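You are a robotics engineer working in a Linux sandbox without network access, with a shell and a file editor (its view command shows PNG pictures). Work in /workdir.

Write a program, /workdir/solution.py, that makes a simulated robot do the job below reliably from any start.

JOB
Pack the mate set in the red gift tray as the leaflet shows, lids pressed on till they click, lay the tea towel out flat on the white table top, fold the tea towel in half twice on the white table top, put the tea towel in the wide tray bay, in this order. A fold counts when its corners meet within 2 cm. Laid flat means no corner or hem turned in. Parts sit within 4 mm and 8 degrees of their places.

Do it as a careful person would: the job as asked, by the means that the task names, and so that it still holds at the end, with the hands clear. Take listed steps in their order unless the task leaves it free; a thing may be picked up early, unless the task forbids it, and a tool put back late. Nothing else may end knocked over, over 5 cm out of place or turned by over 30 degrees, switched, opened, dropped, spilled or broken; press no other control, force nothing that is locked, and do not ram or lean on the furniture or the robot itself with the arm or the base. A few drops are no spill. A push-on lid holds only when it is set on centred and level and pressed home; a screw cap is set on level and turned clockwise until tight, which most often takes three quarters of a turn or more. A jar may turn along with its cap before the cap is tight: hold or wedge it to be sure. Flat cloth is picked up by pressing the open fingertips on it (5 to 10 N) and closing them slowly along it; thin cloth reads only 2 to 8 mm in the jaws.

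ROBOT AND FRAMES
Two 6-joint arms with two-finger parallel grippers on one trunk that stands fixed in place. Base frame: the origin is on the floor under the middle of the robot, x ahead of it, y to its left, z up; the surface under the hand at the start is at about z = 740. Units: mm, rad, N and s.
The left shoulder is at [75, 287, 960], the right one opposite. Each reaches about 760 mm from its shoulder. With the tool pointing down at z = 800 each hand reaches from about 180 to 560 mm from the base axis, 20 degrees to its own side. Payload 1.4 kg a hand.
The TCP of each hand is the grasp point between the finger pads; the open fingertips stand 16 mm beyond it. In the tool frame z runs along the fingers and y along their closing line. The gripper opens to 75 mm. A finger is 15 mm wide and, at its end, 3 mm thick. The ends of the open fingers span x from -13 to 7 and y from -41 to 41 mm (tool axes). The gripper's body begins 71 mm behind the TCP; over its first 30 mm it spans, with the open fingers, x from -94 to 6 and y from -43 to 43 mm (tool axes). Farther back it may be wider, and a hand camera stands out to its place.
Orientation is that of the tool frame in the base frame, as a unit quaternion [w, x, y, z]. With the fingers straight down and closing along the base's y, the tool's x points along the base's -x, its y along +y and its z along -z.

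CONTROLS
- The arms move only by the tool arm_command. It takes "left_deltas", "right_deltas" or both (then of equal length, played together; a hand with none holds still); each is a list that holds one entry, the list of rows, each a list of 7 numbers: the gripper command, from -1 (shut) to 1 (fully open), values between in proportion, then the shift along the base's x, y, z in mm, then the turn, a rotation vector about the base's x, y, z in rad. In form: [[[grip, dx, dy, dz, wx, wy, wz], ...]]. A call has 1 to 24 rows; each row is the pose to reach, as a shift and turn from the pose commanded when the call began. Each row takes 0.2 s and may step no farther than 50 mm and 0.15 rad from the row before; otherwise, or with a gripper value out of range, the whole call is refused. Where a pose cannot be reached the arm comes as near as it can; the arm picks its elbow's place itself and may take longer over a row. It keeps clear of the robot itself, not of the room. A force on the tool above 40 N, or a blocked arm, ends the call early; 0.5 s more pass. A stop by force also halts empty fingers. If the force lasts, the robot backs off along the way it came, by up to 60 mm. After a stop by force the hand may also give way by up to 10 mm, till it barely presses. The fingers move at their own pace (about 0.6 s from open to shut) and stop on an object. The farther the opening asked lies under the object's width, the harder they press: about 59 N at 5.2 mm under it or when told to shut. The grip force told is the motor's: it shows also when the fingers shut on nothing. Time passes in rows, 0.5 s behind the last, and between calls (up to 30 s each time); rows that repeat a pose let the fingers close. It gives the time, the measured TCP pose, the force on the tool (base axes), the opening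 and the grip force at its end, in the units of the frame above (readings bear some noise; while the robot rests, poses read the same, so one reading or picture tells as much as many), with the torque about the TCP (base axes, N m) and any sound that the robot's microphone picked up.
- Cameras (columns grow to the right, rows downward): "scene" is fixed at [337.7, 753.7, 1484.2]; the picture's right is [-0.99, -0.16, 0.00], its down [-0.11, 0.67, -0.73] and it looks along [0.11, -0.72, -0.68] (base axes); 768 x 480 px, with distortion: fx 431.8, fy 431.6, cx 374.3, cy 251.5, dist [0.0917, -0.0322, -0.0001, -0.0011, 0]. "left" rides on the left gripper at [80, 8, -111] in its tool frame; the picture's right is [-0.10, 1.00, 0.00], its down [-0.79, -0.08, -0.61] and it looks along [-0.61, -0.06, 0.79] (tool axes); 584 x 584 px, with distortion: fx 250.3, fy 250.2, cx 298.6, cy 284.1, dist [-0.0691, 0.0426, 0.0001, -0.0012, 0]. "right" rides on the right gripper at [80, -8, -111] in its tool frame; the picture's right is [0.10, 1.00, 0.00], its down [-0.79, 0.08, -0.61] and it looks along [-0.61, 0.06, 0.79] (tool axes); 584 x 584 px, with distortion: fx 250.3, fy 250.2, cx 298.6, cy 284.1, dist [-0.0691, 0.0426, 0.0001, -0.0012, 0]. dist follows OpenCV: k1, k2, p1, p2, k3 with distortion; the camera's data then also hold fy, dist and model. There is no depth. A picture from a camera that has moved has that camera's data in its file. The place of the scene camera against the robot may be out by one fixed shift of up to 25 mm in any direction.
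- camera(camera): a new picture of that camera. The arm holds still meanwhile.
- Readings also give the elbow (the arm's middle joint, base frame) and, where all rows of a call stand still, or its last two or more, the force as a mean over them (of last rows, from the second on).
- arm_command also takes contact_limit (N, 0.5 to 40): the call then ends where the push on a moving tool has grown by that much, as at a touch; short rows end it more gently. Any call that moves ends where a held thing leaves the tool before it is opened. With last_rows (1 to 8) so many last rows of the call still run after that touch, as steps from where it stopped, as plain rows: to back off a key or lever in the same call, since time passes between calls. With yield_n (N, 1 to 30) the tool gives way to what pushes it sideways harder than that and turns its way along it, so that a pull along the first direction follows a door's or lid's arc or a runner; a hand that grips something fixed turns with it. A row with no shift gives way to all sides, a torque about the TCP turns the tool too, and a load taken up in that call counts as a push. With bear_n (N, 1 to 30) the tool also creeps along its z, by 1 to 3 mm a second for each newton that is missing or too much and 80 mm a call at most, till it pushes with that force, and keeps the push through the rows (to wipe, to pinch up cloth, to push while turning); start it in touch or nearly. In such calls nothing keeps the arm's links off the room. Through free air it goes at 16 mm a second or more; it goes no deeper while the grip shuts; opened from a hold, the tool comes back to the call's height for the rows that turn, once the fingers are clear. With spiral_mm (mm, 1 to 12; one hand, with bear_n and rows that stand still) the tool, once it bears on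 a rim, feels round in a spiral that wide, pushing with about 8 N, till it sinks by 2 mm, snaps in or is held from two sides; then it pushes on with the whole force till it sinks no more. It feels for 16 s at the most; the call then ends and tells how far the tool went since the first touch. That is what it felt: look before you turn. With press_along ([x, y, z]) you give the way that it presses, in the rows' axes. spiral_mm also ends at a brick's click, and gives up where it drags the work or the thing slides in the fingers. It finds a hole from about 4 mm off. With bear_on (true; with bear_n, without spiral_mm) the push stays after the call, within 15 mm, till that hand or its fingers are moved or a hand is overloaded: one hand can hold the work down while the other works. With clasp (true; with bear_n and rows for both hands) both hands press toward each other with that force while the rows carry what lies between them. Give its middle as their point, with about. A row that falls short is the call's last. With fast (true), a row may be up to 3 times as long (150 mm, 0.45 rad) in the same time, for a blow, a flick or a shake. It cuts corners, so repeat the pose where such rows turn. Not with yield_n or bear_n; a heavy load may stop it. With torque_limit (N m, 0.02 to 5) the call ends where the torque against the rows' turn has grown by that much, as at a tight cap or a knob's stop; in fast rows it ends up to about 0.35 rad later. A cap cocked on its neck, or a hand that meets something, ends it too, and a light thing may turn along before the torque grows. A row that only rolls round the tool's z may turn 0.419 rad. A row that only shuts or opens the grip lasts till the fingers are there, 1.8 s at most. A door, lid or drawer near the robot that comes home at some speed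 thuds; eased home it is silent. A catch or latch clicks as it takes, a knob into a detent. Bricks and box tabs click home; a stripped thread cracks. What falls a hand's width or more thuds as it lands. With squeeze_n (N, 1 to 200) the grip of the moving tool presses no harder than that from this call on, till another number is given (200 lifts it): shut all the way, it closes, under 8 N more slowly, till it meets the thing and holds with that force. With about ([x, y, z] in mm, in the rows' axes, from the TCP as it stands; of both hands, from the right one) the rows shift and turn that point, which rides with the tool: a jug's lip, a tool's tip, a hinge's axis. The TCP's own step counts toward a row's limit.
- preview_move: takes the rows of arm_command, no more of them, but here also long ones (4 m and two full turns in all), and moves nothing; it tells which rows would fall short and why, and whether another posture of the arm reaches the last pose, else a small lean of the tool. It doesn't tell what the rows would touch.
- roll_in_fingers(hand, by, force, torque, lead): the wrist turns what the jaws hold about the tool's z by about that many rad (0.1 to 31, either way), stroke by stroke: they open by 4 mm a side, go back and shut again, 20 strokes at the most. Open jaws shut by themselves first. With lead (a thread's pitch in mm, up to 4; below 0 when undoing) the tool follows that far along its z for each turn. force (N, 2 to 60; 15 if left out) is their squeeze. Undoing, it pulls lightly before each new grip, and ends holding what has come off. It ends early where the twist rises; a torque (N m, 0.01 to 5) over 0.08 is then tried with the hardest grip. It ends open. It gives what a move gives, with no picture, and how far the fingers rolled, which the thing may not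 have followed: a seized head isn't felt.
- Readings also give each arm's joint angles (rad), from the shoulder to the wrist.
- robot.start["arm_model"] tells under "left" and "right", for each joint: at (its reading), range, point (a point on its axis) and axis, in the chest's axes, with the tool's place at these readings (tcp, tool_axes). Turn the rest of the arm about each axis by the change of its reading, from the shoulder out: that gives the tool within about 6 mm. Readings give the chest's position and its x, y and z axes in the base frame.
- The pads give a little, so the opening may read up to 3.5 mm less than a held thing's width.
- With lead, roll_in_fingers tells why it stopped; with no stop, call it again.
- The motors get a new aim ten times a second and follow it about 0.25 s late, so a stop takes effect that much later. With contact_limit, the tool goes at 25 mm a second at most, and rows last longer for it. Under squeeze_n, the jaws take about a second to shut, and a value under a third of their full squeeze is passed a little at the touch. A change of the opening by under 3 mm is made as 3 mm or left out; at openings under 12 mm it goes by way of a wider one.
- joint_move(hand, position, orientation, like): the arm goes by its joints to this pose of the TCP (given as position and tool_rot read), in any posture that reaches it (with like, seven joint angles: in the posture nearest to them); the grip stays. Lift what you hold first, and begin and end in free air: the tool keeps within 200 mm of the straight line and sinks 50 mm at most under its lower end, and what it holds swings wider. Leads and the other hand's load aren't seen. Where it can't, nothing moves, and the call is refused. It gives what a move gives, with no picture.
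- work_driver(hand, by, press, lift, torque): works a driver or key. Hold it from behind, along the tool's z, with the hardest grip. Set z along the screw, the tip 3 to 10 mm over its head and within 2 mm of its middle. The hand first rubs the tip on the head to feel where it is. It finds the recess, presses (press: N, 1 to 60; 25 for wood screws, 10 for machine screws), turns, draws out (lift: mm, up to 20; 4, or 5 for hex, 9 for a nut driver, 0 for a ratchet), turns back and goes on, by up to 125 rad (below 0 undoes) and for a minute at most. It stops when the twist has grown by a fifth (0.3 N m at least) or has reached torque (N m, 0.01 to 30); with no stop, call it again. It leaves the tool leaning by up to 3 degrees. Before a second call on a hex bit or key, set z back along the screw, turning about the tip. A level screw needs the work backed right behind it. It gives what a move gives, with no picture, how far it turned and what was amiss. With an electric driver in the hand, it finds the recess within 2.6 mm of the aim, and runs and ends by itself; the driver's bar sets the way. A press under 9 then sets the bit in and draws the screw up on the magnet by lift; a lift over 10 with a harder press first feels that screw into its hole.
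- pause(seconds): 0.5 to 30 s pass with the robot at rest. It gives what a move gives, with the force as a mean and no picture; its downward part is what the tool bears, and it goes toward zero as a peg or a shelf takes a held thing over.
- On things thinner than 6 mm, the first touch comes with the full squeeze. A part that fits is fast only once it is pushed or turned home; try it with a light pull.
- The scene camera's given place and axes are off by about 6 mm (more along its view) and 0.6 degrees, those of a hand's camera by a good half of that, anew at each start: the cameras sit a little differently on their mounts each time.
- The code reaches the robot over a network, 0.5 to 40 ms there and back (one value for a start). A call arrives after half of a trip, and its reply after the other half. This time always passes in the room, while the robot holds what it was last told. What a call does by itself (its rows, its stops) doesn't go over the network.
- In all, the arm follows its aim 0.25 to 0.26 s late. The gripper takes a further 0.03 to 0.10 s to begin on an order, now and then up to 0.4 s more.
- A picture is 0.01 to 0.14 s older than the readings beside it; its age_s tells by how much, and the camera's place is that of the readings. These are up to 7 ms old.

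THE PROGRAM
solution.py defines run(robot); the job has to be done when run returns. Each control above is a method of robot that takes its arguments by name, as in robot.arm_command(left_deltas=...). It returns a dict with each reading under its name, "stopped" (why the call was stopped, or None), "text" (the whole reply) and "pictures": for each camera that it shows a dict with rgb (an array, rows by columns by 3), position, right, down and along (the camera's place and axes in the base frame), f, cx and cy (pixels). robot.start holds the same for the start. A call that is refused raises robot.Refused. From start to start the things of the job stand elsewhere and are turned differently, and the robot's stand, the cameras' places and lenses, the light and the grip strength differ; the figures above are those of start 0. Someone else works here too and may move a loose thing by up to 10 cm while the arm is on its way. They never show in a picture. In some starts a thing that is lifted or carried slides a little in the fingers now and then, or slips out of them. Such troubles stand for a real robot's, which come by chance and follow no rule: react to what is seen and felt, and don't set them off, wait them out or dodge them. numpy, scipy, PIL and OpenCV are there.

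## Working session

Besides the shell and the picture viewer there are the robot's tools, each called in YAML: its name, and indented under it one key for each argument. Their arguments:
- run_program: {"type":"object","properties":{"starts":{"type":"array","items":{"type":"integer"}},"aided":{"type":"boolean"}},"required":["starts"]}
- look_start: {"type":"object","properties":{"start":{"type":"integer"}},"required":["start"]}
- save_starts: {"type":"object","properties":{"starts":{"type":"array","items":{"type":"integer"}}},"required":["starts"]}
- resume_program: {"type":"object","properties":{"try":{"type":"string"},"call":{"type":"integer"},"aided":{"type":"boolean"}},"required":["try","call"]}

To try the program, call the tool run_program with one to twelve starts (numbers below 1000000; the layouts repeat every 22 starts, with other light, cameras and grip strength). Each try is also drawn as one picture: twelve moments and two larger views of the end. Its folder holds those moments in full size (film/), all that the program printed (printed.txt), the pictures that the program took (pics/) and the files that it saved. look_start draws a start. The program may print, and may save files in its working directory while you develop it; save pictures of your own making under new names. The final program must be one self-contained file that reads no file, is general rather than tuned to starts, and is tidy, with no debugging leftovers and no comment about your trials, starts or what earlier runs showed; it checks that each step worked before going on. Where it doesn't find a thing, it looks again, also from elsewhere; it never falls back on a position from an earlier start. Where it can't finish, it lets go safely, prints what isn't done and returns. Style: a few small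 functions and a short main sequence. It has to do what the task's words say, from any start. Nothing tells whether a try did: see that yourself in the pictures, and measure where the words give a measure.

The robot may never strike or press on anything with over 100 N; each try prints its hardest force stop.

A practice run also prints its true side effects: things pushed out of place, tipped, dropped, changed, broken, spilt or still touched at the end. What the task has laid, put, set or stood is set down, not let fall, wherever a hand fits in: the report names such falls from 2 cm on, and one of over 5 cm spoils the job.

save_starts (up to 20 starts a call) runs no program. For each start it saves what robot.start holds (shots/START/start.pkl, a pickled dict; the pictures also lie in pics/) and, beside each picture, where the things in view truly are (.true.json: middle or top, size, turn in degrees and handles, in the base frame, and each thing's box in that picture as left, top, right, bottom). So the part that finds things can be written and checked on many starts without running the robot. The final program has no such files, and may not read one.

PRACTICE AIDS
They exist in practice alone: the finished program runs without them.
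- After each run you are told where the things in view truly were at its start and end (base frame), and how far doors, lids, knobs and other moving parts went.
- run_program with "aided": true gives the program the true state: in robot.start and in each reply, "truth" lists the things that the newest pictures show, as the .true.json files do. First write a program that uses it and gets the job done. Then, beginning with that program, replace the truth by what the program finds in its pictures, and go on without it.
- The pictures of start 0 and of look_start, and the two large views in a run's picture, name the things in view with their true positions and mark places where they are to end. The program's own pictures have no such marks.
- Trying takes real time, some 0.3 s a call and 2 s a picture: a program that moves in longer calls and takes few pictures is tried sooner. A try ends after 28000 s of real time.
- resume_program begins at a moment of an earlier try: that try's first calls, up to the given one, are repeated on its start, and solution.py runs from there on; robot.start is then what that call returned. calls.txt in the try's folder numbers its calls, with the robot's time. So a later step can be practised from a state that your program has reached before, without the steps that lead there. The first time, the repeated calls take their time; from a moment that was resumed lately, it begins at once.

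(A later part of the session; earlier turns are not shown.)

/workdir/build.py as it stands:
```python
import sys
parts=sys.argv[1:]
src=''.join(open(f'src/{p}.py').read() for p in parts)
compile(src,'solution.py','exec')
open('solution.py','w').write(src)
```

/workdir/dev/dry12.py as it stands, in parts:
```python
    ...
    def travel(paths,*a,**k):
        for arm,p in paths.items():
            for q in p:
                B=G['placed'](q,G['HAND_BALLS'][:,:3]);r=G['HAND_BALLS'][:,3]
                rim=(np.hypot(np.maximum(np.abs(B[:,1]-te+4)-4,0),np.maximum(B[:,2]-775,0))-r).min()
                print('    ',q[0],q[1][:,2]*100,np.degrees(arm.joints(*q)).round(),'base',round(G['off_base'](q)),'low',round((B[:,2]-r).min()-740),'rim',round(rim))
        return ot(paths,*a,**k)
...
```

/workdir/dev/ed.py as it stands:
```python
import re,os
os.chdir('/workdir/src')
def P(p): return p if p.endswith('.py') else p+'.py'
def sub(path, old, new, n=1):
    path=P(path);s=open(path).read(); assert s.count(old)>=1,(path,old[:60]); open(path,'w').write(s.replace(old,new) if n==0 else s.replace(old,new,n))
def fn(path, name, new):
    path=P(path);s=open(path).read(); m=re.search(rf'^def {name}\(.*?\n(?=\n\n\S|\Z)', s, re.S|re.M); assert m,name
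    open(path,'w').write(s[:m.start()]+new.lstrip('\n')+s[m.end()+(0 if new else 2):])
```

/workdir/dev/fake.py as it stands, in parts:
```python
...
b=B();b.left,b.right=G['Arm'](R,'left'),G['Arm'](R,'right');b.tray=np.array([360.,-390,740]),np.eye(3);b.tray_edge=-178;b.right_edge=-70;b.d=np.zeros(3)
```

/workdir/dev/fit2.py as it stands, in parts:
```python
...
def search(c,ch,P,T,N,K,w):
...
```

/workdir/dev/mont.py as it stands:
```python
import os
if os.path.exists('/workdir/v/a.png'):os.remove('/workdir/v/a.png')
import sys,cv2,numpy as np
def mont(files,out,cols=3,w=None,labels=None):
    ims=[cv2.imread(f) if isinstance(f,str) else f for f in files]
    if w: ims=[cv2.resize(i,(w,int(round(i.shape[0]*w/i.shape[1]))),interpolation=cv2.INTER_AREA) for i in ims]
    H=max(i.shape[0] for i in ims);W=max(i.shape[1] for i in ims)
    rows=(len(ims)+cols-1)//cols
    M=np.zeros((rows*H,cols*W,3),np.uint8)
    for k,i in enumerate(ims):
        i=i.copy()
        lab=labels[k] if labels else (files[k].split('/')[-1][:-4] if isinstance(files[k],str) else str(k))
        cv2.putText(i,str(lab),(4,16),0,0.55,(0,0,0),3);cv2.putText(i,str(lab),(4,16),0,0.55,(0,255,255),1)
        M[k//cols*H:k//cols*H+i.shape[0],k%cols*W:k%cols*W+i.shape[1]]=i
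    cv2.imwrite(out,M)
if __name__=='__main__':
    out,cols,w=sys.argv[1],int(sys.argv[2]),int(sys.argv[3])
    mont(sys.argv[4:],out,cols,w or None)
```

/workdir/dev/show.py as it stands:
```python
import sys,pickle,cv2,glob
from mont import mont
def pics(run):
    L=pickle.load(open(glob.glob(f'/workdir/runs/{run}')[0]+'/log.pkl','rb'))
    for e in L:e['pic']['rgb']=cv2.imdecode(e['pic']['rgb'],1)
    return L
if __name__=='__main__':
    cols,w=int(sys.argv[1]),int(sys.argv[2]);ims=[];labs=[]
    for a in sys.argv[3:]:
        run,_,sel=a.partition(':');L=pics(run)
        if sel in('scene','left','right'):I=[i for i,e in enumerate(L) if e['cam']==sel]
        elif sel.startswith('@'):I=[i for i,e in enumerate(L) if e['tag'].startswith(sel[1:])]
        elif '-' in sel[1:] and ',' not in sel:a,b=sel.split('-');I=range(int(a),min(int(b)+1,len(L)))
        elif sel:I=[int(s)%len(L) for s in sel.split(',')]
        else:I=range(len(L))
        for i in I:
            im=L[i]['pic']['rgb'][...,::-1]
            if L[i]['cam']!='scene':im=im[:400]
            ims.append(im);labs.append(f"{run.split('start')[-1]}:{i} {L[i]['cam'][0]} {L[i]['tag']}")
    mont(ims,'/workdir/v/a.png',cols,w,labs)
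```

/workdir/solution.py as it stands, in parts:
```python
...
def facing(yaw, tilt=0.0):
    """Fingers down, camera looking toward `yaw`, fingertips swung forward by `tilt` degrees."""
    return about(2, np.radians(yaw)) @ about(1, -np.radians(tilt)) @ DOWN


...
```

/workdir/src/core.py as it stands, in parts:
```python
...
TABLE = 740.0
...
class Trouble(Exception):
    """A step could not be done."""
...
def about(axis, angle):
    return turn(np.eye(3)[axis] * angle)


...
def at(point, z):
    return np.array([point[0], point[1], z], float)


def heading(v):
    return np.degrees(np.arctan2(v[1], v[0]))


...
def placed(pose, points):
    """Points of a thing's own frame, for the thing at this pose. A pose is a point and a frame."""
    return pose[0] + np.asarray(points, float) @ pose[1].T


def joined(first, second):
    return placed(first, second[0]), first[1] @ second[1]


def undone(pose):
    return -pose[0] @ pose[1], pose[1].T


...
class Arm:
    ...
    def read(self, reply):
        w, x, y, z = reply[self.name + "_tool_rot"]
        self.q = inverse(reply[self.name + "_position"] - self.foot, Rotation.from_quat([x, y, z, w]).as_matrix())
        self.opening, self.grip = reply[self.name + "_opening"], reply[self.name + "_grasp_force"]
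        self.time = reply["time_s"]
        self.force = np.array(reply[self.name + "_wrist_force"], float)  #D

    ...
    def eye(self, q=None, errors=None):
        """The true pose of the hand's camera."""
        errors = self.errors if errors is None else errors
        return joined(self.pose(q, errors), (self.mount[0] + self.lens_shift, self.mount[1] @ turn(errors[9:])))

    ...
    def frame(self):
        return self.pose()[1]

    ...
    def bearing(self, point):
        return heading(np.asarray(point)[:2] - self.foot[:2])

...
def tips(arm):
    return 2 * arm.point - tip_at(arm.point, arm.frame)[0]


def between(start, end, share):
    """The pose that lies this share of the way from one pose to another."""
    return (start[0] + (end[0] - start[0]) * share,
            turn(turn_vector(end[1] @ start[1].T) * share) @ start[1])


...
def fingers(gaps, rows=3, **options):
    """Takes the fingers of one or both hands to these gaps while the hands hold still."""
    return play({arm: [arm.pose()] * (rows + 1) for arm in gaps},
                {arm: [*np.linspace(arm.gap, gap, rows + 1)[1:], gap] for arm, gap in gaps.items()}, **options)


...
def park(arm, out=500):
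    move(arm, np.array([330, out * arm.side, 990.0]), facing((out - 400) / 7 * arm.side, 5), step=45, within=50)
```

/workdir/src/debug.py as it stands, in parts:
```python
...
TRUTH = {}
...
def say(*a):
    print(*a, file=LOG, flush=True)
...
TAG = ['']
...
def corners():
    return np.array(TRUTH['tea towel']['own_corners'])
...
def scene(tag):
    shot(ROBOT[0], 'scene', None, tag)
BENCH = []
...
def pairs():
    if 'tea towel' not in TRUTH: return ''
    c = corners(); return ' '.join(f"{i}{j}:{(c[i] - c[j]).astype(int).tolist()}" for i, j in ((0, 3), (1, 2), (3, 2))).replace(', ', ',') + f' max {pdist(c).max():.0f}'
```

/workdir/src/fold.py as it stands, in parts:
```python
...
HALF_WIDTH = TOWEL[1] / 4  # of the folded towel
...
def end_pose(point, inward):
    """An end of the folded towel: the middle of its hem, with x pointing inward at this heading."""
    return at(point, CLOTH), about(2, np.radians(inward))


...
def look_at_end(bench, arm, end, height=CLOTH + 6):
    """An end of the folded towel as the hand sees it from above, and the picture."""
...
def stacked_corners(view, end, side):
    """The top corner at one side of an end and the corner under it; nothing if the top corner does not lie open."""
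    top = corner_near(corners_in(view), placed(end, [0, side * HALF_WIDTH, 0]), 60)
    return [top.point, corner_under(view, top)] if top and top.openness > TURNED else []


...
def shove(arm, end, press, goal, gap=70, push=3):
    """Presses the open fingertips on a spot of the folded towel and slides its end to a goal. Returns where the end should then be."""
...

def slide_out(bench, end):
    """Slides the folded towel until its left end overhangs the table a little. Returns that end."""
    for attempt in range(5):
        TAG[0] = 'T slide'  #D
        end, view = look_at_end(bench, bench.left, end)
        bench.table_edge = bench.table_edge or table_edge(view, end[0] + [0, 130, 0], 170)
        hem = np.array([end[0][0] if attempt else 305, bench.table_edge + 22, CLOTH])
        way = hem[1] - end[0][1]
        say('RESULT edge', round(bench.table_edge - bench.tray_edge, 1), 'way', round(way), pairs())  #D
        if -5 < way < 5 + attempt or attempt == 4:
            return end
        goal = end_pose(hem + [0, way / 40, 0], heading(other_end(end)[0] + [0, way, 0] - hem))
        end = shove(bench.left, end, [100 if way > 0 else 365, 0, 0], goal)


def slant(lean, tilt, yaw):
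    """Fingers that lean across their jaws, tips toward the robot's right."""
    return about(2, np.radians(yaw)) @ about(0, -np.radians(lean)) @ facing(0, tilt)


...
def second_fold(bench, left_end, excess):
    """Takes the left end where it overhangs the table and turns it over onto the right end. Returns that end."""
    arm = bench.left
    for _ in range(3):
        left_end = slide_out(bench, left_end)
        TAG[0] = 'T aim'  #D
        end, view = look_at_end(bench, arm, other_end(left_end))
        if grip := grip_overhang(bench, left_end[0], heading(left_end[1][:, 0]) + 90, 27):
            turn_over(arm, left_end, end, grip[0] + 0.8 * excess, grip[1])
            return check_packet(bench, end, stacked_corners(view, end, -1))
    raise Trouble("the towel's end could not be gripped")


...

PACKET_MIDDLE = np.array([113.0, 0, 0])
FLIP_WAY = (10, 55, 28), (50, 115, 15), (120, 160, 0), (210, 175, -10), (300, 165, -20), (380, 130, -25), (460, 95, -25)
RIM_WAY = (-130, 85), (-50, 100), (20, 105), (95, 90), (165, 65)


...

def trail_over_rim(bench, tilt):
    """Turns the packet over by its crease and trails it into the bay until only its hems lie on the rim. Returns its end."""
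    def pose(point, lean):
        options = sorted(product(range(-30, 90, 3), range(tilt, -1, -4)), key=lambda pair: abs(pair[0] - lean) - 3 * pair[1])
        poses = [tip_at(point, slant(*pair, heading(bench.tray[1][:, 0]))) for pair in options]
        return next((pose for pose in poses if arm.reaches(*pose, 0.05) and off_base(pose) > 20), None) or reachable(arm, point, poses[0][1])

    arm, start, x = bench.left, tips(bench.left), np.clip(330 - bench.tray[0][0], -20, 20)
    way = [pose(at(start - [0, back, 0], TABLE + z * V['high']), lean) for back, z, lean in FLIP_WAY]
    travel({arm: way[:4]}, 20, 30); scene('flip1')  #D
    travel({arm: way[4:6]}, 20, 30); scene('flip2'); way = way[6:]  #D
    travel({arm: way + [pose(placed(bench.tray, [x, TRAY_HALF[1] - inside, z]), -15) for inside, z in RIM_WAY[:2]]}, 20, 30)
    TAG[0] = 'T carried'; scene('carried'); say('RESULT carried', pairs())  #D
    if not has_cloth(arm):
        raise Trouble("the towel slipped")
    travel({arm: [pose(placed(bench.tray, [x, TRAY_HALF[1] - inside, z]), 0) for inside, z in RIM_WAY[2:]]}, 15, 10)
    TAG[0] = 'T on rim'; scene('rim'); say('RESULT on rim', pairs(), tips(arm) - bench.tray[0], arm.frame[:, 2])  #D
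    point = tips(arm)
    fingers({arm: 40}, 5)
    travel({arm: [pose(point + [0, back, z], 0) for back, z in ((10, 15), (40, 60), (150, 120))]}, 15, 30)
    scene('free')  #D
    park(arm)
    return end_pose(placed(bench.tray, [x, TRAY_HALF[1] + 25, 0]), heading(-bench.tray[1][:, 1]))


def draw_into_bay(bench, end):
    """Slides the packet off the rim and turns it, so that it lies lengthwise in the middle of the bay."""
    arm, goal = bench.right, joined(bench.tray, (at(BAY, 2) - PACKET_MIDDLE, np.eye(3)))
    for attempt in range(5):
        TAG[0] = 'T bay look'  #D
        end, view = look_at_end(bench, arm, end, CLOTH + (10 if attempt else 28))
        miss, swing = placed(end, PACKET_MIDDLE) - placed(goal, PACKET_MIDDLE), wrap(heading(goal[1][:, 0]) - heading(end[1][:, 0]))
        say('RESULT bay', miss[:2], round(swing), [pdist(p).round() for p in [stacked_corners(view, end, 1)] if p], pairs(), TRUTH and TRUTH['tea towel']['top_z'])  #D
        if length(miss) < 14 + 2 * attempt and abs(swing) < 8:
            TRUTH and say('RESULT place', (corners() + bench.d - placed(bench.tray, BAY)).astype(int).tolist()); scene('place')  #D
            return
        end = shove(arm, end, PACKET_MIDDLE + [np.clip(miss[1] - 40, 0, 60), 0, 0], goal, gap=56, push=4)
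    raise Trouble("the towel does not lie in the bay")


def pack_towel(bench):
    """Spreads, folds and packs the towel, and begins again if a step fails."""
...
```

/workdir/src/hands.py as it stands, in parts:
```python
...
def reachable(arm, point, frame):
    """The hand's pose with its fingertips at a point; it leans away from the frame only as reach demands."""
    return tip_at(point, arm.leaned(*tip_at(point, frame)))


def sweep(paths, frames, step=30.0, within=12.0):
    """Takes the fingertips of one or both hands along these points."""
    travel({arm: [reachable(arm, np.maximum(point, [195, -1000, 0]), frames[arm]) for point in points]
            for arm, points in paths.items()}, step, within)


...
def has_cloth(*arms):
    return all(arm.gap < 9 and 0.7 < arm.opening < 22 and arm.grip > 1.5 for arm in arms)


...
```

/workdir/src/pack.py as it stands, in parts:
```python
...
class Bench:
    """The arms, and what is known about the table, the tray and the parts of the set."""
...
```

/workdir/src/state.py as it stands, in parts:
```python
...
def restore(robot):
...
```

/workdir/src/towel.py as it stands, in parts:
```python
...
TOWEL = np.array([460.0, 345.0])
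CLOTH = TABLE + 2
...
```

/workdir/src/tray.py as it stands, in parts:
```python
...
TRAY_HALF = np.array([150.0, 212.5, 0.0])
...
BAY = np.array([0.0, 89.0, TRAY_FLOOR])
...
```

```bash
cd /workdir/dev; python3 state.py 055_start39; cat > /tmp/e.py <<'EOF'
from ed import *
sub('fold.py', '''FLIP_WAY = (10, 55, 28), (50, 115, 15), (120, 160, 0), (210, 175, -10), (300, 165, -20), (380, 130, -25), (460, 95, -25)
RIM_WAY = (-130, 85), (-50, 100), (20, 105), (95, 90), (165, 65)
''', '''SWING_WAY = [(20, 2, 26, -6, 25), (80, -8, 34, -27, 12), (138, -48, 38, -52, 0), (176, -115, 38, -78, 0), (182, -190, 38, -103, 0),
             (158, -265, 38, -125, 0), (110, -360, 38, -145, 0)]
RIM_WAY = (-150, 50), (-60, 85), (15, 98), (80, 88), (145, 62)
''')
fn('fold.py', 'trail_over_rim', '''def trail_over_rim(bench, tilt):
    """Swings the packet round by its crease and trails it into the bay until only its hems lie on the rim. Returns its end."""
    def pose(point, yaw=-180, lean=0):
        return reachable(arm, point, slant(lean, tilt * lean / 35, max(yaw, arm.bearing(point) - 108)))

    arm, start, x = bench.left, tips(bench.left), np.clip(330 - bench.tray[0][0], -20, 20)
    swing = [pose(at(start + [dx, dy, 0], TABLE + z), *angles) for dx, dy, z, *angles in SWING_WAY]
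    way = [pose(placed(bench.tray, [x, TRAY_HALF[1] - inside, z])) for inside, z in RIM_WAY]
    travel({arm: swing[:3]}, 18, 30); scene('swing1'); say('RESULT swing1', pairs())  #D
    travel({arm: swing[3:5]}, 18, 30); scene('swing2'); say('RESULT swing2', pairs()); swing = swing[5:]  #D
    travel({arm: swing + way[:1]}, 18, 30)
    TAG[0] = 'T carried'; scene('carried'); say('RESULT carried', pairs())  #D
    if not has_cloth(arm):
        raise Trouble("the towel slipped")
    travel({arm: way[1:]}, 15, 10)
    TAG[0] = 'T on rim'; scene('rim'); say('RESULT on rim', pairs(), tips(arm) - bench.tray[0], arm.frame[:, 2])  #D
    point = tips(arm)
    fingers({arm: 40}, 5)
    sweep({arm: [point + [0, 10, 15], point + [0, 40, 60], point + [0, 150, 120]]}, {arm: arm.frame}, 15, 30)
    scene('free')  #D
    park(arm)
    return end_pose(placed(bench.tray, [x, TRAY_HALF[1] + 25, 0]), heading(-bench.tray[1][:, 1]))
''')
fn('fold.py', 'draw_into_bay', '''def draw_into_bay(bench, end):
    """Slides the packet off the rim and turns it, so that it lies lengthwise in the middle of the bay."""
    arm, bay = bench.right, joined(bench.tray, (at(BAY, 2), np.eye(3)))
    goal = joined(bay, (PACKET_MIDDLE, about(2, np.pi)))
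    for attempt in range(5):
        TAG[0] = 'T bay look'  #D
        end, view = look_at_end(bench, arm, end, CLOTH + (10 if attempt else 28))
        outline = placed(undone(bay), placed(end, [(x, y, 0) for x in (0, TOWEL[0] / 2) for y in (-HALF_WIDTH, HALF_WIDTH)]))[:, :2]
        room = (BAY_HALF - np.abs(outline)).min()
        say('RESULT bay', outline.mean(0), round(heading(end[1][:, 0])), 'room', round(room), [pdist(p).round() for p in [stacked_corners(view, end, -1)] if p], pairs(), TRUTH and TRUTH['tea towel']['top_z'])  #D
        if room > 17 - 7 * attempt:
            TRUTH and say('RESULT place', (corners() + bench.d - placed(bench.tray, BAY)).astype(int).tolist()); scene('place')  #D
            return
        end = between(end, shove(arm, end, PACKET_MIDDLE + [np.clip(outline[:, 1].mean() - 40, 0, 60), 0, 0], goal, gap=56, push=4), 0.6)
    raise Trouble("the towel does not lie in the bay")
''')
sub('fold.py', "PACKET_MIDDLE = np.array([113.0, 0, 0])\n", "PACKET_MIDDLE, BAY_HALF = np.array([113.0, 0, 0]), np.array([145, 117])\n")
EOF
python3 /tmp/e.py; cd ..; cat > src/x35.py <<'EOF'
def main(robot):
    s = restore(robot); b = Bench(s.left, s.right, s.tray); b.d = s.d; BENCH.append(b); TAG[0] = 'T'
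    for a in (b.left, b.right): a.clicks = 0
    scene('begin'); say('RESULT begin', pairs())
    end = trail_over_rim(b, 7)
    draw_into_bay(b, end)
EOF
python3 build.py core vision tray parts pack towel hands fold main debug x34; cd dev; sed -i 's/R.towel=G\[.joined.\](e,(np.array(\[0,-86,0.\]),np.eye(3)))/R.towel=G["joined"](e,(np.array([0,-86,0.]),np.eye(3)))/' dry12.py; python3 dry12.py; cat ../src/state.py | tail -12 | cut -c1-150
```

```text
spread [array([208. , -59.5, 744. ]), array([207.8, 399.4, 744. ]), array([551.2, -59.6, 744. ]), array([552.5, 399.5, 744. ])] 7.8999999999999995
fold1 [342.7 403.4 742. ] -89.98192554377852 0.0 93.6
  shove [342.8 403.2 742. ] -> [306.7 555.  742. ] -86
  shove [306.6 555.2 742. ] -> [308.2 537.8 742. ] -86
  shove [308.4 537.8 742. ] -> [309.3 560.4 742. ] -86
  shove [309.2 560.4 742. ] -> [312.6 539.4 742. ] -86
fold2 [346.6  80.3 742. ] 94.21652037771855 170.69999999999996
  shove [346.6  80.3 742. ] -> [347.4 330.6 742. ] 90
tilt 10 tips [342.5 532.9 751.6]
     [346.7 530.6 821.1] [ 17.4 -44.7 -87.7] [ 46.  47.  79.  67. -26.  46.] base 96 low 50 rim 670
     [346.7 487.3 894.4] [ 17.4 -25.5 -95.1] [ 38.  26.  92.  63. -18.  36.] base 91 low 129 rim 635
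     [346.7 412.9 949. ] [ 17.4   0.  -98.5] [ 21.   8. 102.  60.  -3.  20.] base 130 low 192 rim 575
     [346.7 320.3 966.8] [ 17.4  15.4 -97.3] [ -1.   4. 104.  63.   9.   0.] base 143 low 205 rim 489
     [346.7 226.9 953.8] [ 17.4  35.3 -91.9] [-24.  13.  98.  69.  23. -22.] base 124 low 186 rim 385
     [346.7 146.  911.5] [ 17.4  40.1 -90. ] [-37.  26.  90.  70.  25. -36.] base 89 low 142 rim 290
     [346.7  66.  869.5] [ 17.4  40.1 -90. ] [-45.  42.  76.  73.  24. -45.] base 65 low 100 rim 201
     [344.1 -51.5 841.6] [ 17.4  20.5 -96.3] [-52.  57.  51.  75.  15. -52.] base 56 low 78 rim 102
     [ 344.1 -127.1  856.9] [ 17.4  -5.2 -98.3] [-54.  61.  39.  71.   6. -54.] base 63 low 99 rim 69
     [ 344.1 -192.8  861.1] [ 17.4 -30.4 -93.7] [-56.  62.  39.  58.  -2. -58.] base 61 low 94 rim 61
     [ 344.1 -263.   843.7] [ 17.4 -57.9 -79.7] [-57.  64.  48.  32. -10. -64.] base 53 low 69 rim 63
     [ 344.1 -329.8  815.7] [ 17.4 -76.5 -62. ] [-59.  76.  40.  14. -14. -70.] base 53 low 37 rim 53
     [ 341.8 -317.9  827.8] [ 17.4 -73.2 -65.9] [-59.  72.  43.  18. -13. -69.] base 51 low 49 rim 59
     [ 341.8 -289.2  874. ] [ 17.4 -65.9 -73.2] [-58.  65.  43.  31. -12. -66.] base 55 low 97 rim 98
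     [ 341.8 -183.6  936.9] [ 17.4 -40.1 -90. ] [-54.  52.  43.  59.  -5. -58.] base 106 low 167 rim 134
     [330. 500. 990.] [  8.4   2.2 -99.6] [35. 19. 79. 77. -2. 20.] base 155 low 234 rim 671
rim [ 340. -153.  742.] -90.0 bay [ 360.  -301.5  745. ] 215.69999999999996
  shove [ 335.7 -152.6  742. ] -> [ 246.1 -286.2  742. ] 0
  shove [ 244.6 -282.3  742. ] -> [ 252.  -311.5  742. ] 0
245.99999999999997
spread [array([208. , -59.5, 744. ]), array([207.5, 399.4, 744. ]), array([552. , -59.2, 744. ]), array([552.6, 399.5, 744. ])] 259.2
fold1 [342.7 403.4 742. ] -89.9858492825579 0.0 344.8999999999997
  shove [342.8 403.2 742. ] -> [306.7 555.  742. ] -86
  shove [306.7 555.2 742. ] -> [308.4 537.8 742. ] -86
  shove [308.3 537.8 742. ] -> [309.2 560.4 742. ] -86
  shove [309.2 560.4 742. ] -> [312.6 539.4 742. ] -86
fold2 [346.6  80.3 742. ] 94.22093195781605 422.00000000000006
  shove [346.6  80.3 742. ] -> [347.4 330.6 742. ] 90
tilt 10 tips [342.6 532.9 751.6]
     [346.7 530.7 810.1] [ 17.4 -44.7 -87.7] [ 46.  48.  79.  65. -26.  46.] base 96 low 39 rim 669
     [346.7 487.3 871.4] [ 17.4 -25.5 -95.1] [ 38.  28.  95.  58. -18.  36.] base 77 low 106 rim 631
     [346.7 412.9 917. ] [ 17.4   0.  -98.5] [ 21.  10. 108.  53.  -3.  20.] base 104 low 160 rim 564
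     [346.7 320.3 931.8] [ 17.4  15.4 -97.3] [ -1.   5. 110.  55.   9.   0.] base 113 low 170 rim 472
     [346.7 226.9 920.8] [ 17.4  35.3 -91.9] [-24.  14. 104.  61.  23. -22.] base 98 low 153 rim 366
     [346.7 146.  885.5] [ 17.4  40.1 -90. ] [-37.  28.  94.  65.  25. -36.] base 73 low 116 rim 275
     [346.7  66.  850.5] [ 17.4  40.1 -90. ] [-45.  43.  78.  69.  24. -45.] base 59 low 81 rim 189
     [334.1 -52.4 841.4] [ 17.4  25.5 -95.1] [-54.  59.  48.  79.  17. -54.] base 46 low 76 rim 101
     [ 334.1 -127.1  856.9] [ 17.4  -5.2 -98.3] [-55.  59.  44.  69.   7. -55.] base 55 low 99 rim 69
     [ 334.1 -192.8  861.1] [ 17.4 -30.4 -93.7] [-57.  60.  44.  56.  -1. -59.] base 52 low 94 rim 61
     [ 334.1 -263.8  844.2] [ 17.4 -53.6 -82.6] [-58.  65.  43.  38.  -8. -64.] base 44 low 71 rim 64
     [ 334.1 -329.8  815.7] [ 17.4 -76.5 -62. ] [-60.  74.  45.  11. -14. -71.] base 43 low 37 rim 53
     [ 337.5 -322.5  851. ] [ 17.4 -73.2 -65.9] [-59.  71.  39.  22. -13. -70.] base 47 low 73 rim 82
     [ 337.5 -293.1  896.7] [ 17.4 -69.6 -69.6] [-58.  61.  46.  28. -13. -68.] base 58 low 119 rim 117
     [ 337.5 -187.4  959.8] [ 17.4 -44.7 -87.7] [-55.  49.  44.  59.  -7. -59.] base 120 low 189 rim 155
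     [330. 500. 990.] [  8.4   2.2 -99.6] [35. 19. 79. 77. -2. 20.] base 155 low 234 rim 671
rim [ 330. -153.  742.] -90.0 bay [ 310.  -301.5  745. ] 469.90000000000015
  shove [ 325.8 -152.7  742. ] -> [ 187.4 -298.   742. ] 1
486.8000000000002
spread [array([207.9, -17.6, 744. ]), array([207.9, 441.6, 744. ]), array([551.8, -17.4, 744. ]), array([551.5, 441.5, 744. ])] 500.0000000000003
fold1 [342.6 503.3 742. ] -90.00609039648012 0.0 585.6999999999996
  shove [342.8 503.2 742. ] -> [305.5 654.3 742. ] -86
  shove [305.2 654.3 742. ] -> [310.1 641.3 742. ] -86
  shove [310.2 641.4 742. ] -> [306.6 660.4 742. ] -86
  shove [306.4 660.4 742. ] -> [311.2 641.2 742. ] -86
fold2 [345.3 182.3 742. ] 94.21000757988428 668.3999999999995
  shove [345.3 182.3 742. ] -> [346.9 430.4 742. ] 90
tilt 37 tips [341.3 630.9 748.4]
     [337.2 628.6 810.1] [ 60.2 -36.3 -71.2] [ 62.  51.  76.  56. -45.  54.] base 139 low 40 rim 667
     [337.2 585.3 871.4] [ 60.2 -20.7 -77.1] [ 57.  27.  99.  42. -38.  48.] base 88 low 107 rim 629
     [337.2 510.9 917. ] [ 60.2   0.  -79.9] [ 45.   1. 122.  29. -25.  38.] base 35 low 161 rim 561
     [337.2 418.2 931.8] [ 60.2  12.5 -78.9] [ 24. -17. 136.  24.  -7.  24.] base 41 low 170 rim 472
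     [337.2 324.8 920.9] [ 60.2  28.6 -74.6] [ -9. -20. 142.  21.  22.   6.] base 28 low 153 rim 365
     [339.7 243.8 885.9] [ 48.5  35.6 -79.9] [-28.   0. 131.  31.  33. -16.] base 25 low 116 rim 275
     [339.7 163.8 850.9] [ 48.5  35.6 -79.9] [-41.  15. 122.  33.  36. -31.] base 21 low 81 rim 192
     [330.8  47.5 841.9] [ 35.8  24.2 -90.2] [-50.  31.  97.  48.  25. -46.] base 22 low 77 rim 101
     [330.8 -32.5 856.9] [ 35.8  24.2 -90.2] [-56.  45.  70.  65.  26. -53.] base 24 low 92 rim 58
     [330.8 -98.  862.4] [ 35.8   0.  -93.4] [-58.  45.  68.  55.  18. -56.] base 29 low 106 rim 72
     [ 330.8 -171.2  847.4] [ 35.8  -9.8 -92.8] [-61.  59.  46.  59.  15. -60.] base 23 low 87 rim 72
     [ 330.8 -237.6  821.6] [ 35.8 -28.8 -88.8] [-63.  67.  40.  48.  11. -63.] base 22 low 55 rim 109
     [ 329.1 -230.4  832.7] [ 35.8 -28.8 -88.8] [-62.  63.  44.  47.  11. -63.] base 20 low 66 rim 111
     [ 327.9 -202.2  878.2] [ 42.3 -18.8 -88.7] [-63.  58.  43.  57.  17. -62.] base 23 low 115 rim 115
     [324.3 -95.8 938.1] [ 60.2   0.  -79.9] [-63.  34.  72.  55.  33. -58.] base 43 low 182 rim 148
     [330. 500. 990.] [  8.4   2.2 -99.6] [35. 19. 79. 77. -2. 20.] base 155 low 234 rim 576
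rim [330. -53. 742.] -90.0 bay [ 310.  -201.5  745. ] 713.1999999999996
  shove [325.7 -52.6 742. ] -> [ 183.7 -199.8  742. ] 1
  shove [ 182.1 -195.8  742. ] -> [ 208.  -204.2  742. ] 0
741.6999999999996
 'right': {'errors': [0.000247, -0.010162, -0.006887, -0.059708, 0.030333, -0.01075, -0.364882, 0.42927, -2.582125, 0.000745, -0.004652, -0.001893], '
 'tray': [328.4, -386.3, 740.0], 'true_tray': [310.0, -390.0, 757.0]}
class Desk: pass
def restore(robot):
    b = Desk()
    for n, side in (('left', 1), ('right', -1)):
        a = Arm.__new__(Arm); a.robot, a.name, a.side, a.foot = robot, n, side, np.array([60.0, 300.0 * side, 960.0])
        a.lag = a.lead = a.strain = np.zeros(6)
        for k, v in SAVED[n].items(): setattr(a, k, np.array(v) if k != 'mount' else tuple(map(np.array, v)))
        a.read(robot.start); a.gap = a.opening if a.opening > 9 else 0; setattr(b, n, a)
    b.tray = np.array(SAVED['tray']), np.eye(3); b.tray_edge = b.tray[0][1] + 212; b.right_edge = max(b.tray_edge + 50, -70); b.d = b.tray[0] - at(SAV
    return bTraceback (most recent call last):
  File "/tmp/e.py", line 1, in <module>
    from ed import *
ModuleNotFoundError: No module named 'ed'
```

```bash
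cd /workdir/dev; PYTHONPATH=. python3 /tmp/e.py; cd ..; python3 build.py core vision tray parts pack towel hands fold main debug x34; cd dev; sed -i 's/\[0,-86,0.\]),np.eye(3))/[0,-86,0.]),np.eye(3))/' dry12.py; python3 dry12.py | grep -v -E "^(spread|fold|  shove)"; grep -n "BAY" ../src/tray.py
```

```text
tilt 10 tips [342.5 532.9 751.6]
     [368.2 541.5 781.2] [  8.  -43.  -89.9] [ 43.  58.  68.  69. -22.  50.] base 131 low 11 rim 679
     [427.6 526.2 789.9] [ -4.1 -21.2 -97.6] [30. 59. 60. 69. -9. 58.] base 188 low 27 rim 626
     [480.5 484.9 794. ] [   0.    0. -100.] [19. 54. 69. 57.  0. 71.] base 237 low 38 rim 556
     [518.5 417.9 794. ] [   0.    0. -100.] [ 9. 54. 68. 58.  0. 87.] base 286 low 38 rim 497
     [524.5 342.9 794. ] [   0.    0. -100.] [  0.  50.  76.  54.   0. 103.] base 272 low 38 rim 423
     [500.5 267.9 794. ] [   0.    0. -100.] [-10.  45.  86.  49.   0. 102.] base 240 low 38 rim 345
     [452.5 172.9 794. ] [   0.    0. -100.] [-24.  39.  96.  45.   0. 102.] base 182 low 38 rim 251
     [340. -28. 806.] [   0.    0. -100.] [-55.  41.  89.  50.   0. 102.] base 66 low 50 rim 102
     [ 340. -118.  841.] [   0.    0. -100.] [-61.  57.  53.  71.   0. 103.] base 69 low 85 rim 56
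     [ 343.6 -189.   854. ] [ 10.3 -18.1 -97.8] [-64.  61.  43.  64.   1. 104.] base 69 low 91 rim 59
     [ 343.9 -251.   843.5] [ 18.2 -36.4 -91.4] [-67.  65.  42.  49.   2. 105.] base 61 low 74 rim 54
     [ 342.6 -312.6  815.8] [ 25.8 -57.4 -77.7] [-69.  70.  46.  24.   2. 105.] base 56 low 41 rim 58
     [ 346.4 -303.4  849.7] [ 25.8 -59.3 -76.3] [-69.  64.  52.  24.   1. 105.] base 60 low 74 rim 75
     [ 346.4 -273.4  894.7] [ 25.8 -59.3 -76.3] [-67.  52.  64.  24.   1. 106.] base 62 low 119 rim 106
     [ 346.4 -163.4  954.7] [ 25.8 -59.3 -76.3] [-62.  25.  94.  20.  -3. 111.] base 79 low 179 rim 148
     [330. 500. 990.] [  8.4   2.2 -99.6] [35. 19. 79. 77. -2. 20.] base 155 low 234 rim 671
rim [ 340. -153.  742.] -90.0 bay [ 360.  -301.5  745. ] 224.79999999999995
243.89999999999995
tilt 10 tips [342.5 532.9 751.6]
     [368.2 541.5 781.2] [  8.  -43.  -89.9] [ 43.  58.  68.  69. -22.  50.] base 131 low 11 rim 679
     [427.6 526.2 789.9] [ -4.1 -21.2 -97.6] [30. 59. 60. 69. -9. 58.] base 188 low 27 rim 626
     [480.5 484.9 794. ] [   0.    0. -100.] [19. 54. 69. 57.  0. 71.] base 237 low 38 rim 556
     [518.5 417.9 794. ] [   0.    0. -100.] [ 9. 54. 68. 58.  0. 87.] base 286 low 38 rim 497
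     [524.5 342.9 794. ] [   0.    0. -100.] [  0.  50.  76.  54.   0. 103.] base 272 low 38 rim 423
     [500.5 267.9 794. ] [   0.    0. -100.] [-10.  45.  86.  49.   0. 102.] base 240 low 38 rim 345
     [452.5 172.9 794. ] [   0.    0. -100.] [-24.  39.  96.  45.   0. 102.] base 182 low 38 rim 251
     [330. -28. 806.] [   0.    0. -100.] [-56.  40.  91.  49.   0. 102.] base 56 low 50 rim 103
     [ 330. -118.  841.] [   0.    0. -100.] [-62.  55.  56.  69.   0. 103.] base 59 low 85 rim 56
     [ 333.7 -189.   854. ] [ 10.  -18.2 -97.8] [-65.  59.  47.  62.   1. 104.] base 60 low 91 rim 59
     [ 334.  -251.   843.5] [ 17.7 -36.6 -91.4] [-68.  63.  46.  47.   2. 105.] base 52 low 74 rim 54
     [ 332.8 -312.7  815.8] [ 25.  -57.7 -77.7] [-70.  69.  50.  23.   2. 105.] base 48 low 41 rim 57
     [ 340.  -307.7  860.4] [ 26.5 -60.5 -75.1] [-69.  62.  53.  23.   2. 105.] base 54 low 85 rim 84
     [ 340.  -277.7  905.4] [ 26.5 -60.5 -75.1] [-68.  51.  64.  24.   1. 106.] base 58 low 130 rim 115
     [ 340.  -167.7  965.4] [ 26.5 -60.5 -75.1] [-63.  24.  94.  20.  -2. 110.] base 77 low 190 rim 157
     [330. 500. 990.] [  8.4   2.2 -99.6] [35. 19. 79. 77. -2. 20.] base 155 low 234 rim 671
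rim [ 330. -153.  742.] -90.0 bay [ 310.  -301.5  745. ] 475.0000000000002
505.7000000000004
tilt 37 tips [341.3 630.9 748.4]
     [361.2 640.3 781.8] [ 40.3 -42.3 -81.2] [ 57.  67.  50.  73. -35.  59.] base 182 low 12 rim 677
     [425.2 623.9 791. ] [ 14.1 -24.7 -95.9] [ 42.  70.  37.  76. -16.  69.] base 233 low 29 rim 630
     [479.3 582.9 794. ] [   0.    0. -100.] [29. 66. 46. 68.  0. 81.] base 271 low 38 rim 554
     [517.3 515.9 794. ] [   0.    0. -100.] [20. 61. 55. 64.  0. 98.] base 285 low 38 rim 495
     [523.3 440.9 794. ] [   0.    0. -100.] [ 12.  54.  69.  57.   0. 103.] base 284 low 38 rim 430
     [499.3 365.9 794. ] [   0.    0. -100.] [  3.  45.  85.  50.   0. 102.] base 250 low 38 rim 349
     [451.3 270.9 794. ] [   0.    0. -100.] [-11.  35. 103.  42.   0. 102.] base 190 low 38 rim 251
     [330.  72. 806.] [   0.    0. -100.] [-47.  27. 113.  40.   0. 101.] base 54 low 50 rim 98
     [330. -18. 841.] [   0.    0. -100.] [-56.  35.  91.  54.   0. 102.] base 56 low 85 rim 56
     [330. -93. 854.] [   0.    0. -100.] [-61.  48.  65.  67.   0. 103.] base 58 low 98 rim 65
     [ 330.9 -157.   844. ] [  2.7  -4.5 -99.9] [-64.  63.  41.  74.   0. 103.] base 60 low 86 rim 62
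     [ 334.7 -218.2  818. ] [ 11.9 -23.  -96.6] [-67.  66.  43.  56.   1. 104.] base 57 low 53 rim 97
     [ 340.5 -210.6  852.1] [ 13.3 -26.  -95.6] [-66.  60.  47.  56.   1. 104.] base 64 low 86 rim 105
     [ 340.5 -180.6  897.1] [ 13.3 -26.  -95.6] [-64.  50.  56.  58.   0. 105.] base 67 low 131 rim 116
     [340.5 -70.6 957.1] [ 13.3 -26.  -95.6] [-57.  24.  84.  55.  -2. 112.] base 97 low 191 rim 161
     [330. 500. 990.] [  8.4   2.2 -99.6] [35. 19. 79. 77. -2. 20.] base 155 low 234 rim 576
rim [330. -53. 742.] -90.0 bay [ 310.  -201.5  745. ] 742.5999999999997
773.4999999999995
15:BAY = np.array([0.0, 89.0, TRAY_FLOOR])
```

```bash
cd /workdir/dev; cat > /tmp/e.py <<'EOF'
from ed import *
sub('fold.py', '''    sweep({arm: [point + [0, 10, 15], point + [0, 40, 60], point + [0, 150, 120]]}, {arm: arm.frame}, 15, 30)
''', '''    sweep({arm: [point + [0, 10, 15], point + [0, 40, 60]]}, {arm: arm.frame}, 15, 30)
    sweep({arm: [point + [0, 200, 150]]}, {arm: facing(-100)}, 40, 50)
''')
sub('fold.py', '''def slide_out(bench, end):
    """Slides the folded towel until its left end overhangs the table a little. Returns that end."""''', '''def slide_out(bench, end, overhang):
    """Slides the folded towel until its left end overhangs the table by this much. Returns that end."""''')
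sub('fold.py', "bench.table_edge + 22, CLOTH])", "bench.table_edge + overhang, CLOTH])")
sub('fold.py', "if -5 < way < 5 + attempt or attempt == 4:", "if abs(way) < 3.5 + attempt or attempt == 4:")
sub('fold.py', "left_end = slide_out(bench, left_end)", "left_end = slide_out(bench, left_end, 18.5 - 0.25 * excess)")
EOF
PYTHONPATH=. python3 /tmp/e.py; cd ..; python3 build.py core vision tray parts pack towel hands fold main debug state x35; python3 -c "import solution"; tail -22 solution.py | cut -c1-120
```

```text
SAVED = {
 'left': {'errors': [0.013989, 0.010093, 0.001391, 0.015216, -0.004657, 0.077674, 16.857118, 0.742993, -0.175007, 0.0019
 'right': {'errors': [0.000247, -0.010162, -0.006887, -0.059708, 0.030333, -0.01075, -0.364882, 0.42927, -2.582125, 0.00
 'tray': [328.4, -386.3, 740.0], 'true_tray': [310.0, -390.0, 757.0]}
class Desk: pass
def restore(robot):
    b = Desk()
    for n, side in (('left', 1), ('right', -1)):
        a = Arm.__new__(Arm); a.robot, a.name, a.side, a.foot = robot, n, side, np.array([60.0, 300.0 * side, 960.0])
        a.lag = a.lead = a.strain = np.zeros(6)
        for k, v in SAVED[n].items(): setattr(a, k, np.array(v) if k != 'mount' else tuple(map(np.array, v)))
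        a.read(robot.start); a.gap = a.opening if a.opening > 9 else 0; setattr(b, n, a)
    b.tray = np.array(SAVED['tray']), np.eye(3); b.tray_edge = b.tray[0][1] + 212; b.right_edge = max(b.tray_edge + 50, 
    return b
def main(robot):
    s = restore(robot); b = Bench(s.left, s.right, s.tray); b.d = s.d; BENCH.append(b); TAG[0] = 'T'
    for a in (b.left, b.right): a.clicks = 0
    scene('begin'); say('RESULT begin', pairs())
    end = trail_over_rim(b, 7)
    draw_into_bay(b, end)
```

resume_program:
  try: "055_start39"
  call: 190
  aided: true

```text
start 39: the program ran to its end; ended at 379 s after 34 calls; force stops 0; side effects: none; picture: runs/056_start39/film.png
truly, at the start (base frame, mm): green yerba tin middle [600.0, -295.0, 789.0], turned -90.0 degrees; pink sugar tin middle [600.0, -375.0, 789.0], turned -90.0 degrees; orange coffee tin middle [637.0, -181.0, 789.0], turned 86.0 degrees; wooden mate cup middle [632.0, -545.0, 785.0], turned 55.0 degrees; steel drinking straw middle [517.0, -509.0, 770.0], turned -90.0 degrees; green tin lid middle [518.0, -215.0, 754.0], turned -90.0 degrees; pink tin lid middle [518.0, -295.0, 754.0], turned -90.0 degrees; orange tin lid middle [518.0, -375.0, 754.0], turned -90.0 degrees; tea towel middle [343.0, 123.0, 765.0], its own corners [[323.0, 103.0, 741.0], [481.0, 156.0, 741.0], [406.0, 61.0, 746.0], [201.0, 79.0, 741.0]], 18% lying open; white table top top [520.0, -90.0, 740.0], turned -90.0 degrees; wide tray bay top [310.0, -301.0, 745.0], turned -90.0 degrees; red gift tray middle [310.0, -390.0, 757.0], turned -90.0 degrees; mate set board middle [560.0, -390.0, 758.0], turned -90.0 degrees
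truly, at the end (base frame, mm): green yerba tin middle [600.0, -295.0, 789.0], turned -90.0 degrees; pink sugar tin middle [600.0, -375.0, 789.0], turned -90.0 degrees; orange coffee tin middle [637.0, -181.0, 789.0], turned 86.0 degrees; wooden mate cup middle [632.0, -545.0, 785.0], turned 55.0 degrees; steel drinking straw middle [517.0, -509.0, 770.0], turned -90.0 degrees; green tin lid middle [518.0, -215.0, 754.0], turned -90.0 degrees; pink tin lid middle [518.0, -295.0, 754.0], turned -90.0 degrees; orange tin lid middle [518.0, -375.0, 754.0], turned -90.0 degrees; tea towel middle [324.0, -299.0, 749.0], its own corners [[442.0, -214.0, 751.0], [439.0, -216.0, 748.0], [439.0, -217.0, 746.0], [426.0, -213.0, 752.0]], 26% lying open; white table top top [520.0, -90.0, 740.0], turned -90.0 degrees; wide tray bay top [310.0, -301.0, 745.0], turned -90.0 degrees; mate set board middle [560.0, -390.0, 758.0], turned -90.0 degrees; red gift tray middle [310.0, -390.0, 757.0], turned -90.0 degrees
```

```bash
cd /workdir; grep -E "RESULT|shove|Trace|Error" runs/056_start39/log.txt | cut -c1-190; cd dev; python3 show.py 4 480 056_start39:0-11
```

```text
RESULT begin 03:[-1,-17,-2] 12:[5,6,0] 32:[9,12,7] max 17
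RESULT swing1 03:[-13,-12,-1] 12:[8,-1,0] 32:[16,2,6] max 18
RESULT swing2 03:[-17,3,-1] 12:[4,-7,0] 32:[11,-11,6] max 17
RESULT carried 03:[4,17,-2] 12:[-7,-3,0] 32:[-12,-10,6] max 18
RESULT on rim 03:[0,11,-19] 12:[-6,1,11] 32:[-12,-8,32] max 35 [ 1.8 70.3 57. ] [ 0.2 -0.5 -0.8]
RESULT end [ 355.8 -147.4  742. ] -85 width 184 prior [ 330.  -148.8] -90
RESULT bay [37.3 35.4] -85 room -40 [] 03:[0,10,-20] 12:[-6,0,11] 32:[-12,-8,33] max 36 786.0
shove [-37.1 -37.4   0. ] -95 miss [ 9.2 -1.7  0.4] 0
shove [-37.1 -37.4   0. ] -95 miss [4.4 0.6 0.5] 0
shove [-37.1 -37.4   0. ] -95 miss [-0.7 -0.6  0.5] 0
RESULT end [ 445.8 -266.5  742. ] -169 width 175 prior [ 405.6 -237.1] -142
RESULT bay [4.3 9.7] -169 room 1 [array([15.])] 03:[16,1,0] 12:[-1,0,2] 32:[-13,2,6] max 16 764.0
shove [ -6.3 -10.    0. ] -11 miss [ 3.3 -0.   0.2] 0
RESULT end [ 447.3 -293.2  742. ] -178 width 176 prior [ 445.1 -284.8] -176
RESULT bay [3.9 0.2] -178 room 23 [array([17.])] 03:[16,-1,-1] 12:[0,1,2] 32:[-13,4,6] max 16 764.0
RESULT place [[132, 87, 6], [129, 85, 3], [129, 84, 1], [116, 88, 7]]
```

View /workdir/v/a.png

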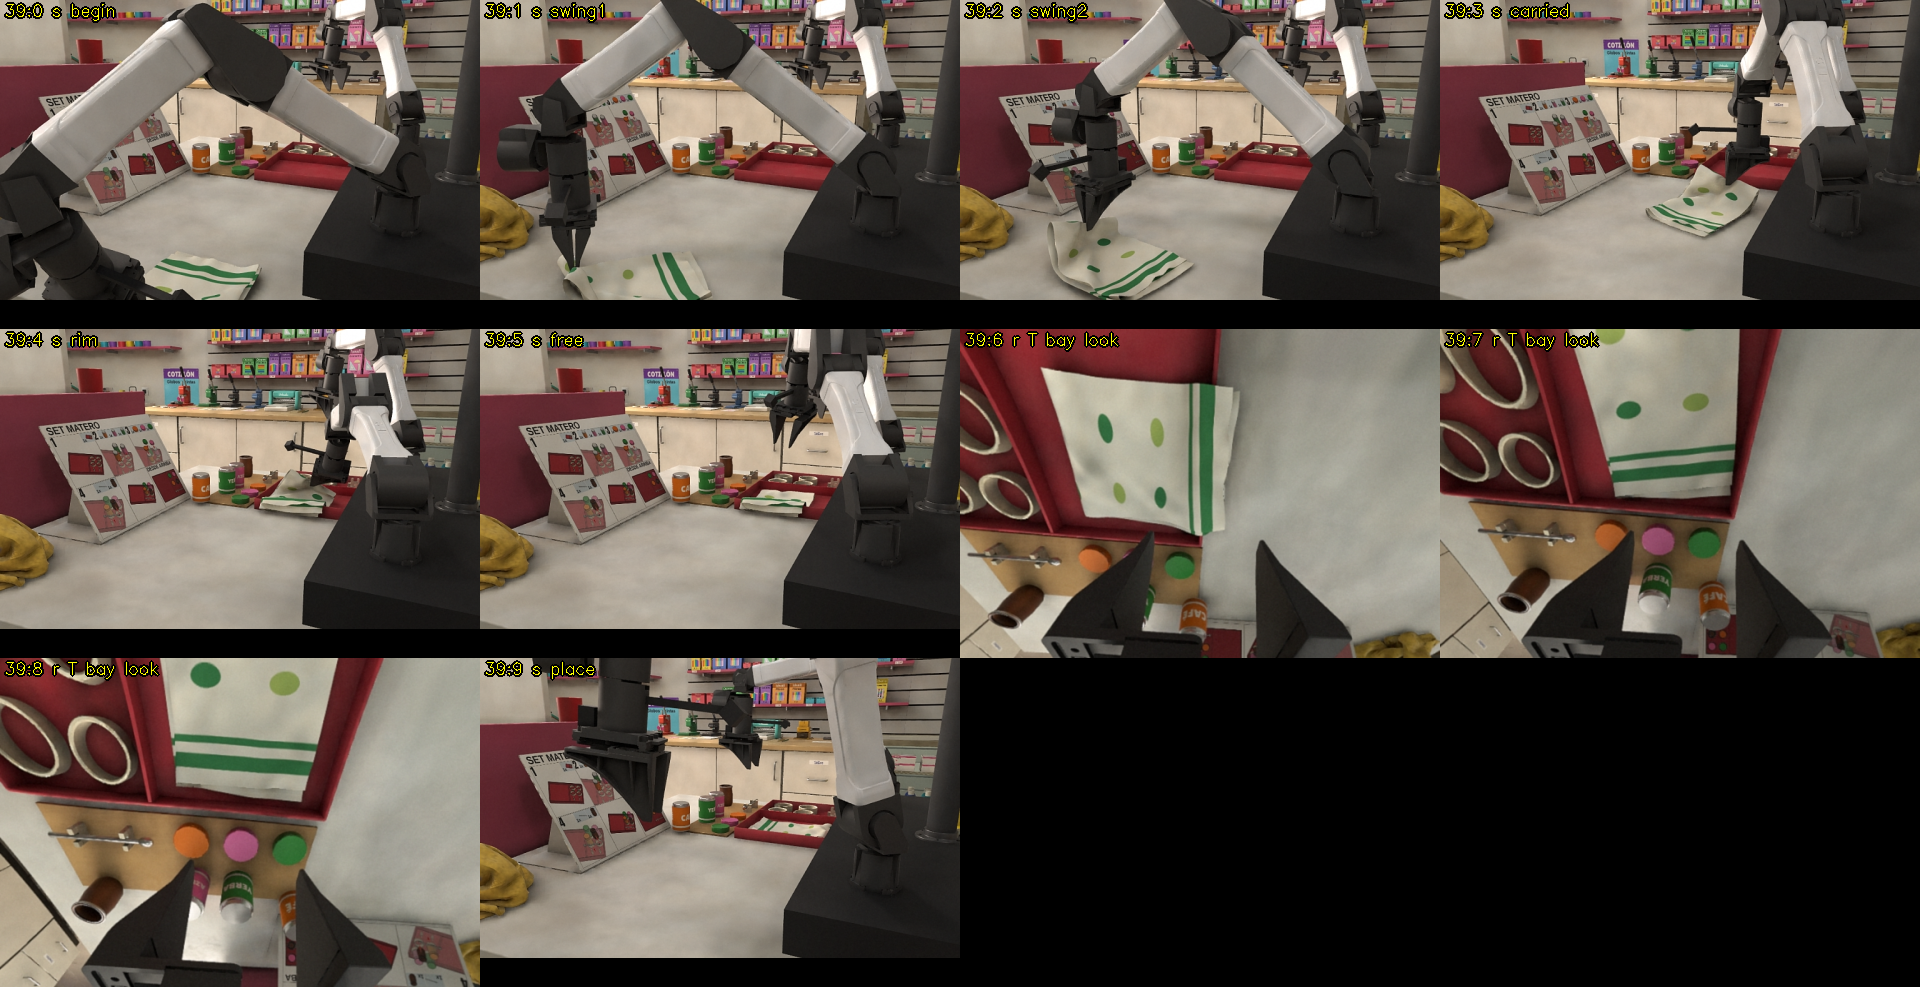

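```bash
cd /workdir; cat > dev/cg.py <<'EOF'
import re,glob,sys,numpy as np
for f in sorted(sum((glob.glob(f'/workdir/runs/{r}_start*/log.txt') for r in sys.argv[1:]),[])):
    L=open(f).read().split('\n');cre=False
    for l in L:
        if 'RESULT crease' in l:cre=True
        if 'T fold1' in l:cre=False
        m=re.search(r'T (under|held) (\[\[.*\]\]) \S+ (\S+)',l)
        if m and cre:
            c=np.array(eval(m[2]))
            if m[1]=='under':u=c;tz=m[3]
            else:print(f.split('/')[3],'moved',(c-u).tolist(),'top',tz,held)
        if 'RESULT held' in l:held=l[12:]
EOF
python3 dev/cg.py 054 055; cd dev; python3 show.py 4 480 055_start39:44,45,46,47
```

```text
054_start39 moved [[1, 4, -1], [0, 1, 0], [1, 1, 0], [2, 4, -2]] top 776.0 9.3 35 7 depth 20 yaw 0
054_start78 moved [[-1, -1, 0], [0, 0, 0], [0, 0, 0], [0, 1, 0]] top 767.0 6.0 35 4 depth 19 yaw -1
054_start8 moved [[0, 17, 1], [-1, 6, 0], [0, 7, 0], [1, 17, 1]] top 765.0 3.5 35 7 depth 20 yaw 0
055_start1 moved [[-1, 2, 1], [0, 2, 0], [0, 2, 0], [0, 3, -1]] top 769.0 9.7 35 16 depth 17 yaw 0
055_start11 moved [[-1, 14, 0], [-1, 11, 0], [-1, 10, 0], [0, 16, -1]] top 768.0 4.1 35 37 depth 20 yaw 0
055_start37 moved [[0, 2, 0], [0, 0, 0], [0, 0, 2], [1, 2, 1]] top 773.0 2.9 35 7 depth 20 yaw -1
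055_start39 moved [[-1, 1, 0], [-1, 1, 0], [0, 0, 0], [0, 9, 2]] top 756.0 3.0 35 7 depth 20 yaw -1
055_start73 moved [[-2, 11, 0], [-2, 10, 0], [-2, 9, 0], [-2, 11, 0]] top 765.0 5.5 35 34 depth 20 yaw 1
055_start78 moved [[0, 3, 1], [1, 3, 0], [0, 2, 0], [2, 6, 1]] top 770.0 13.5 35 4 depth 19 yaw 0
055_start8 moved [[1, 10, 0], [0, 9, 0], [1, 10, 0], [1, 10, 0]] top 753.0 12.2 35 10 depth 20 yaw -1
```

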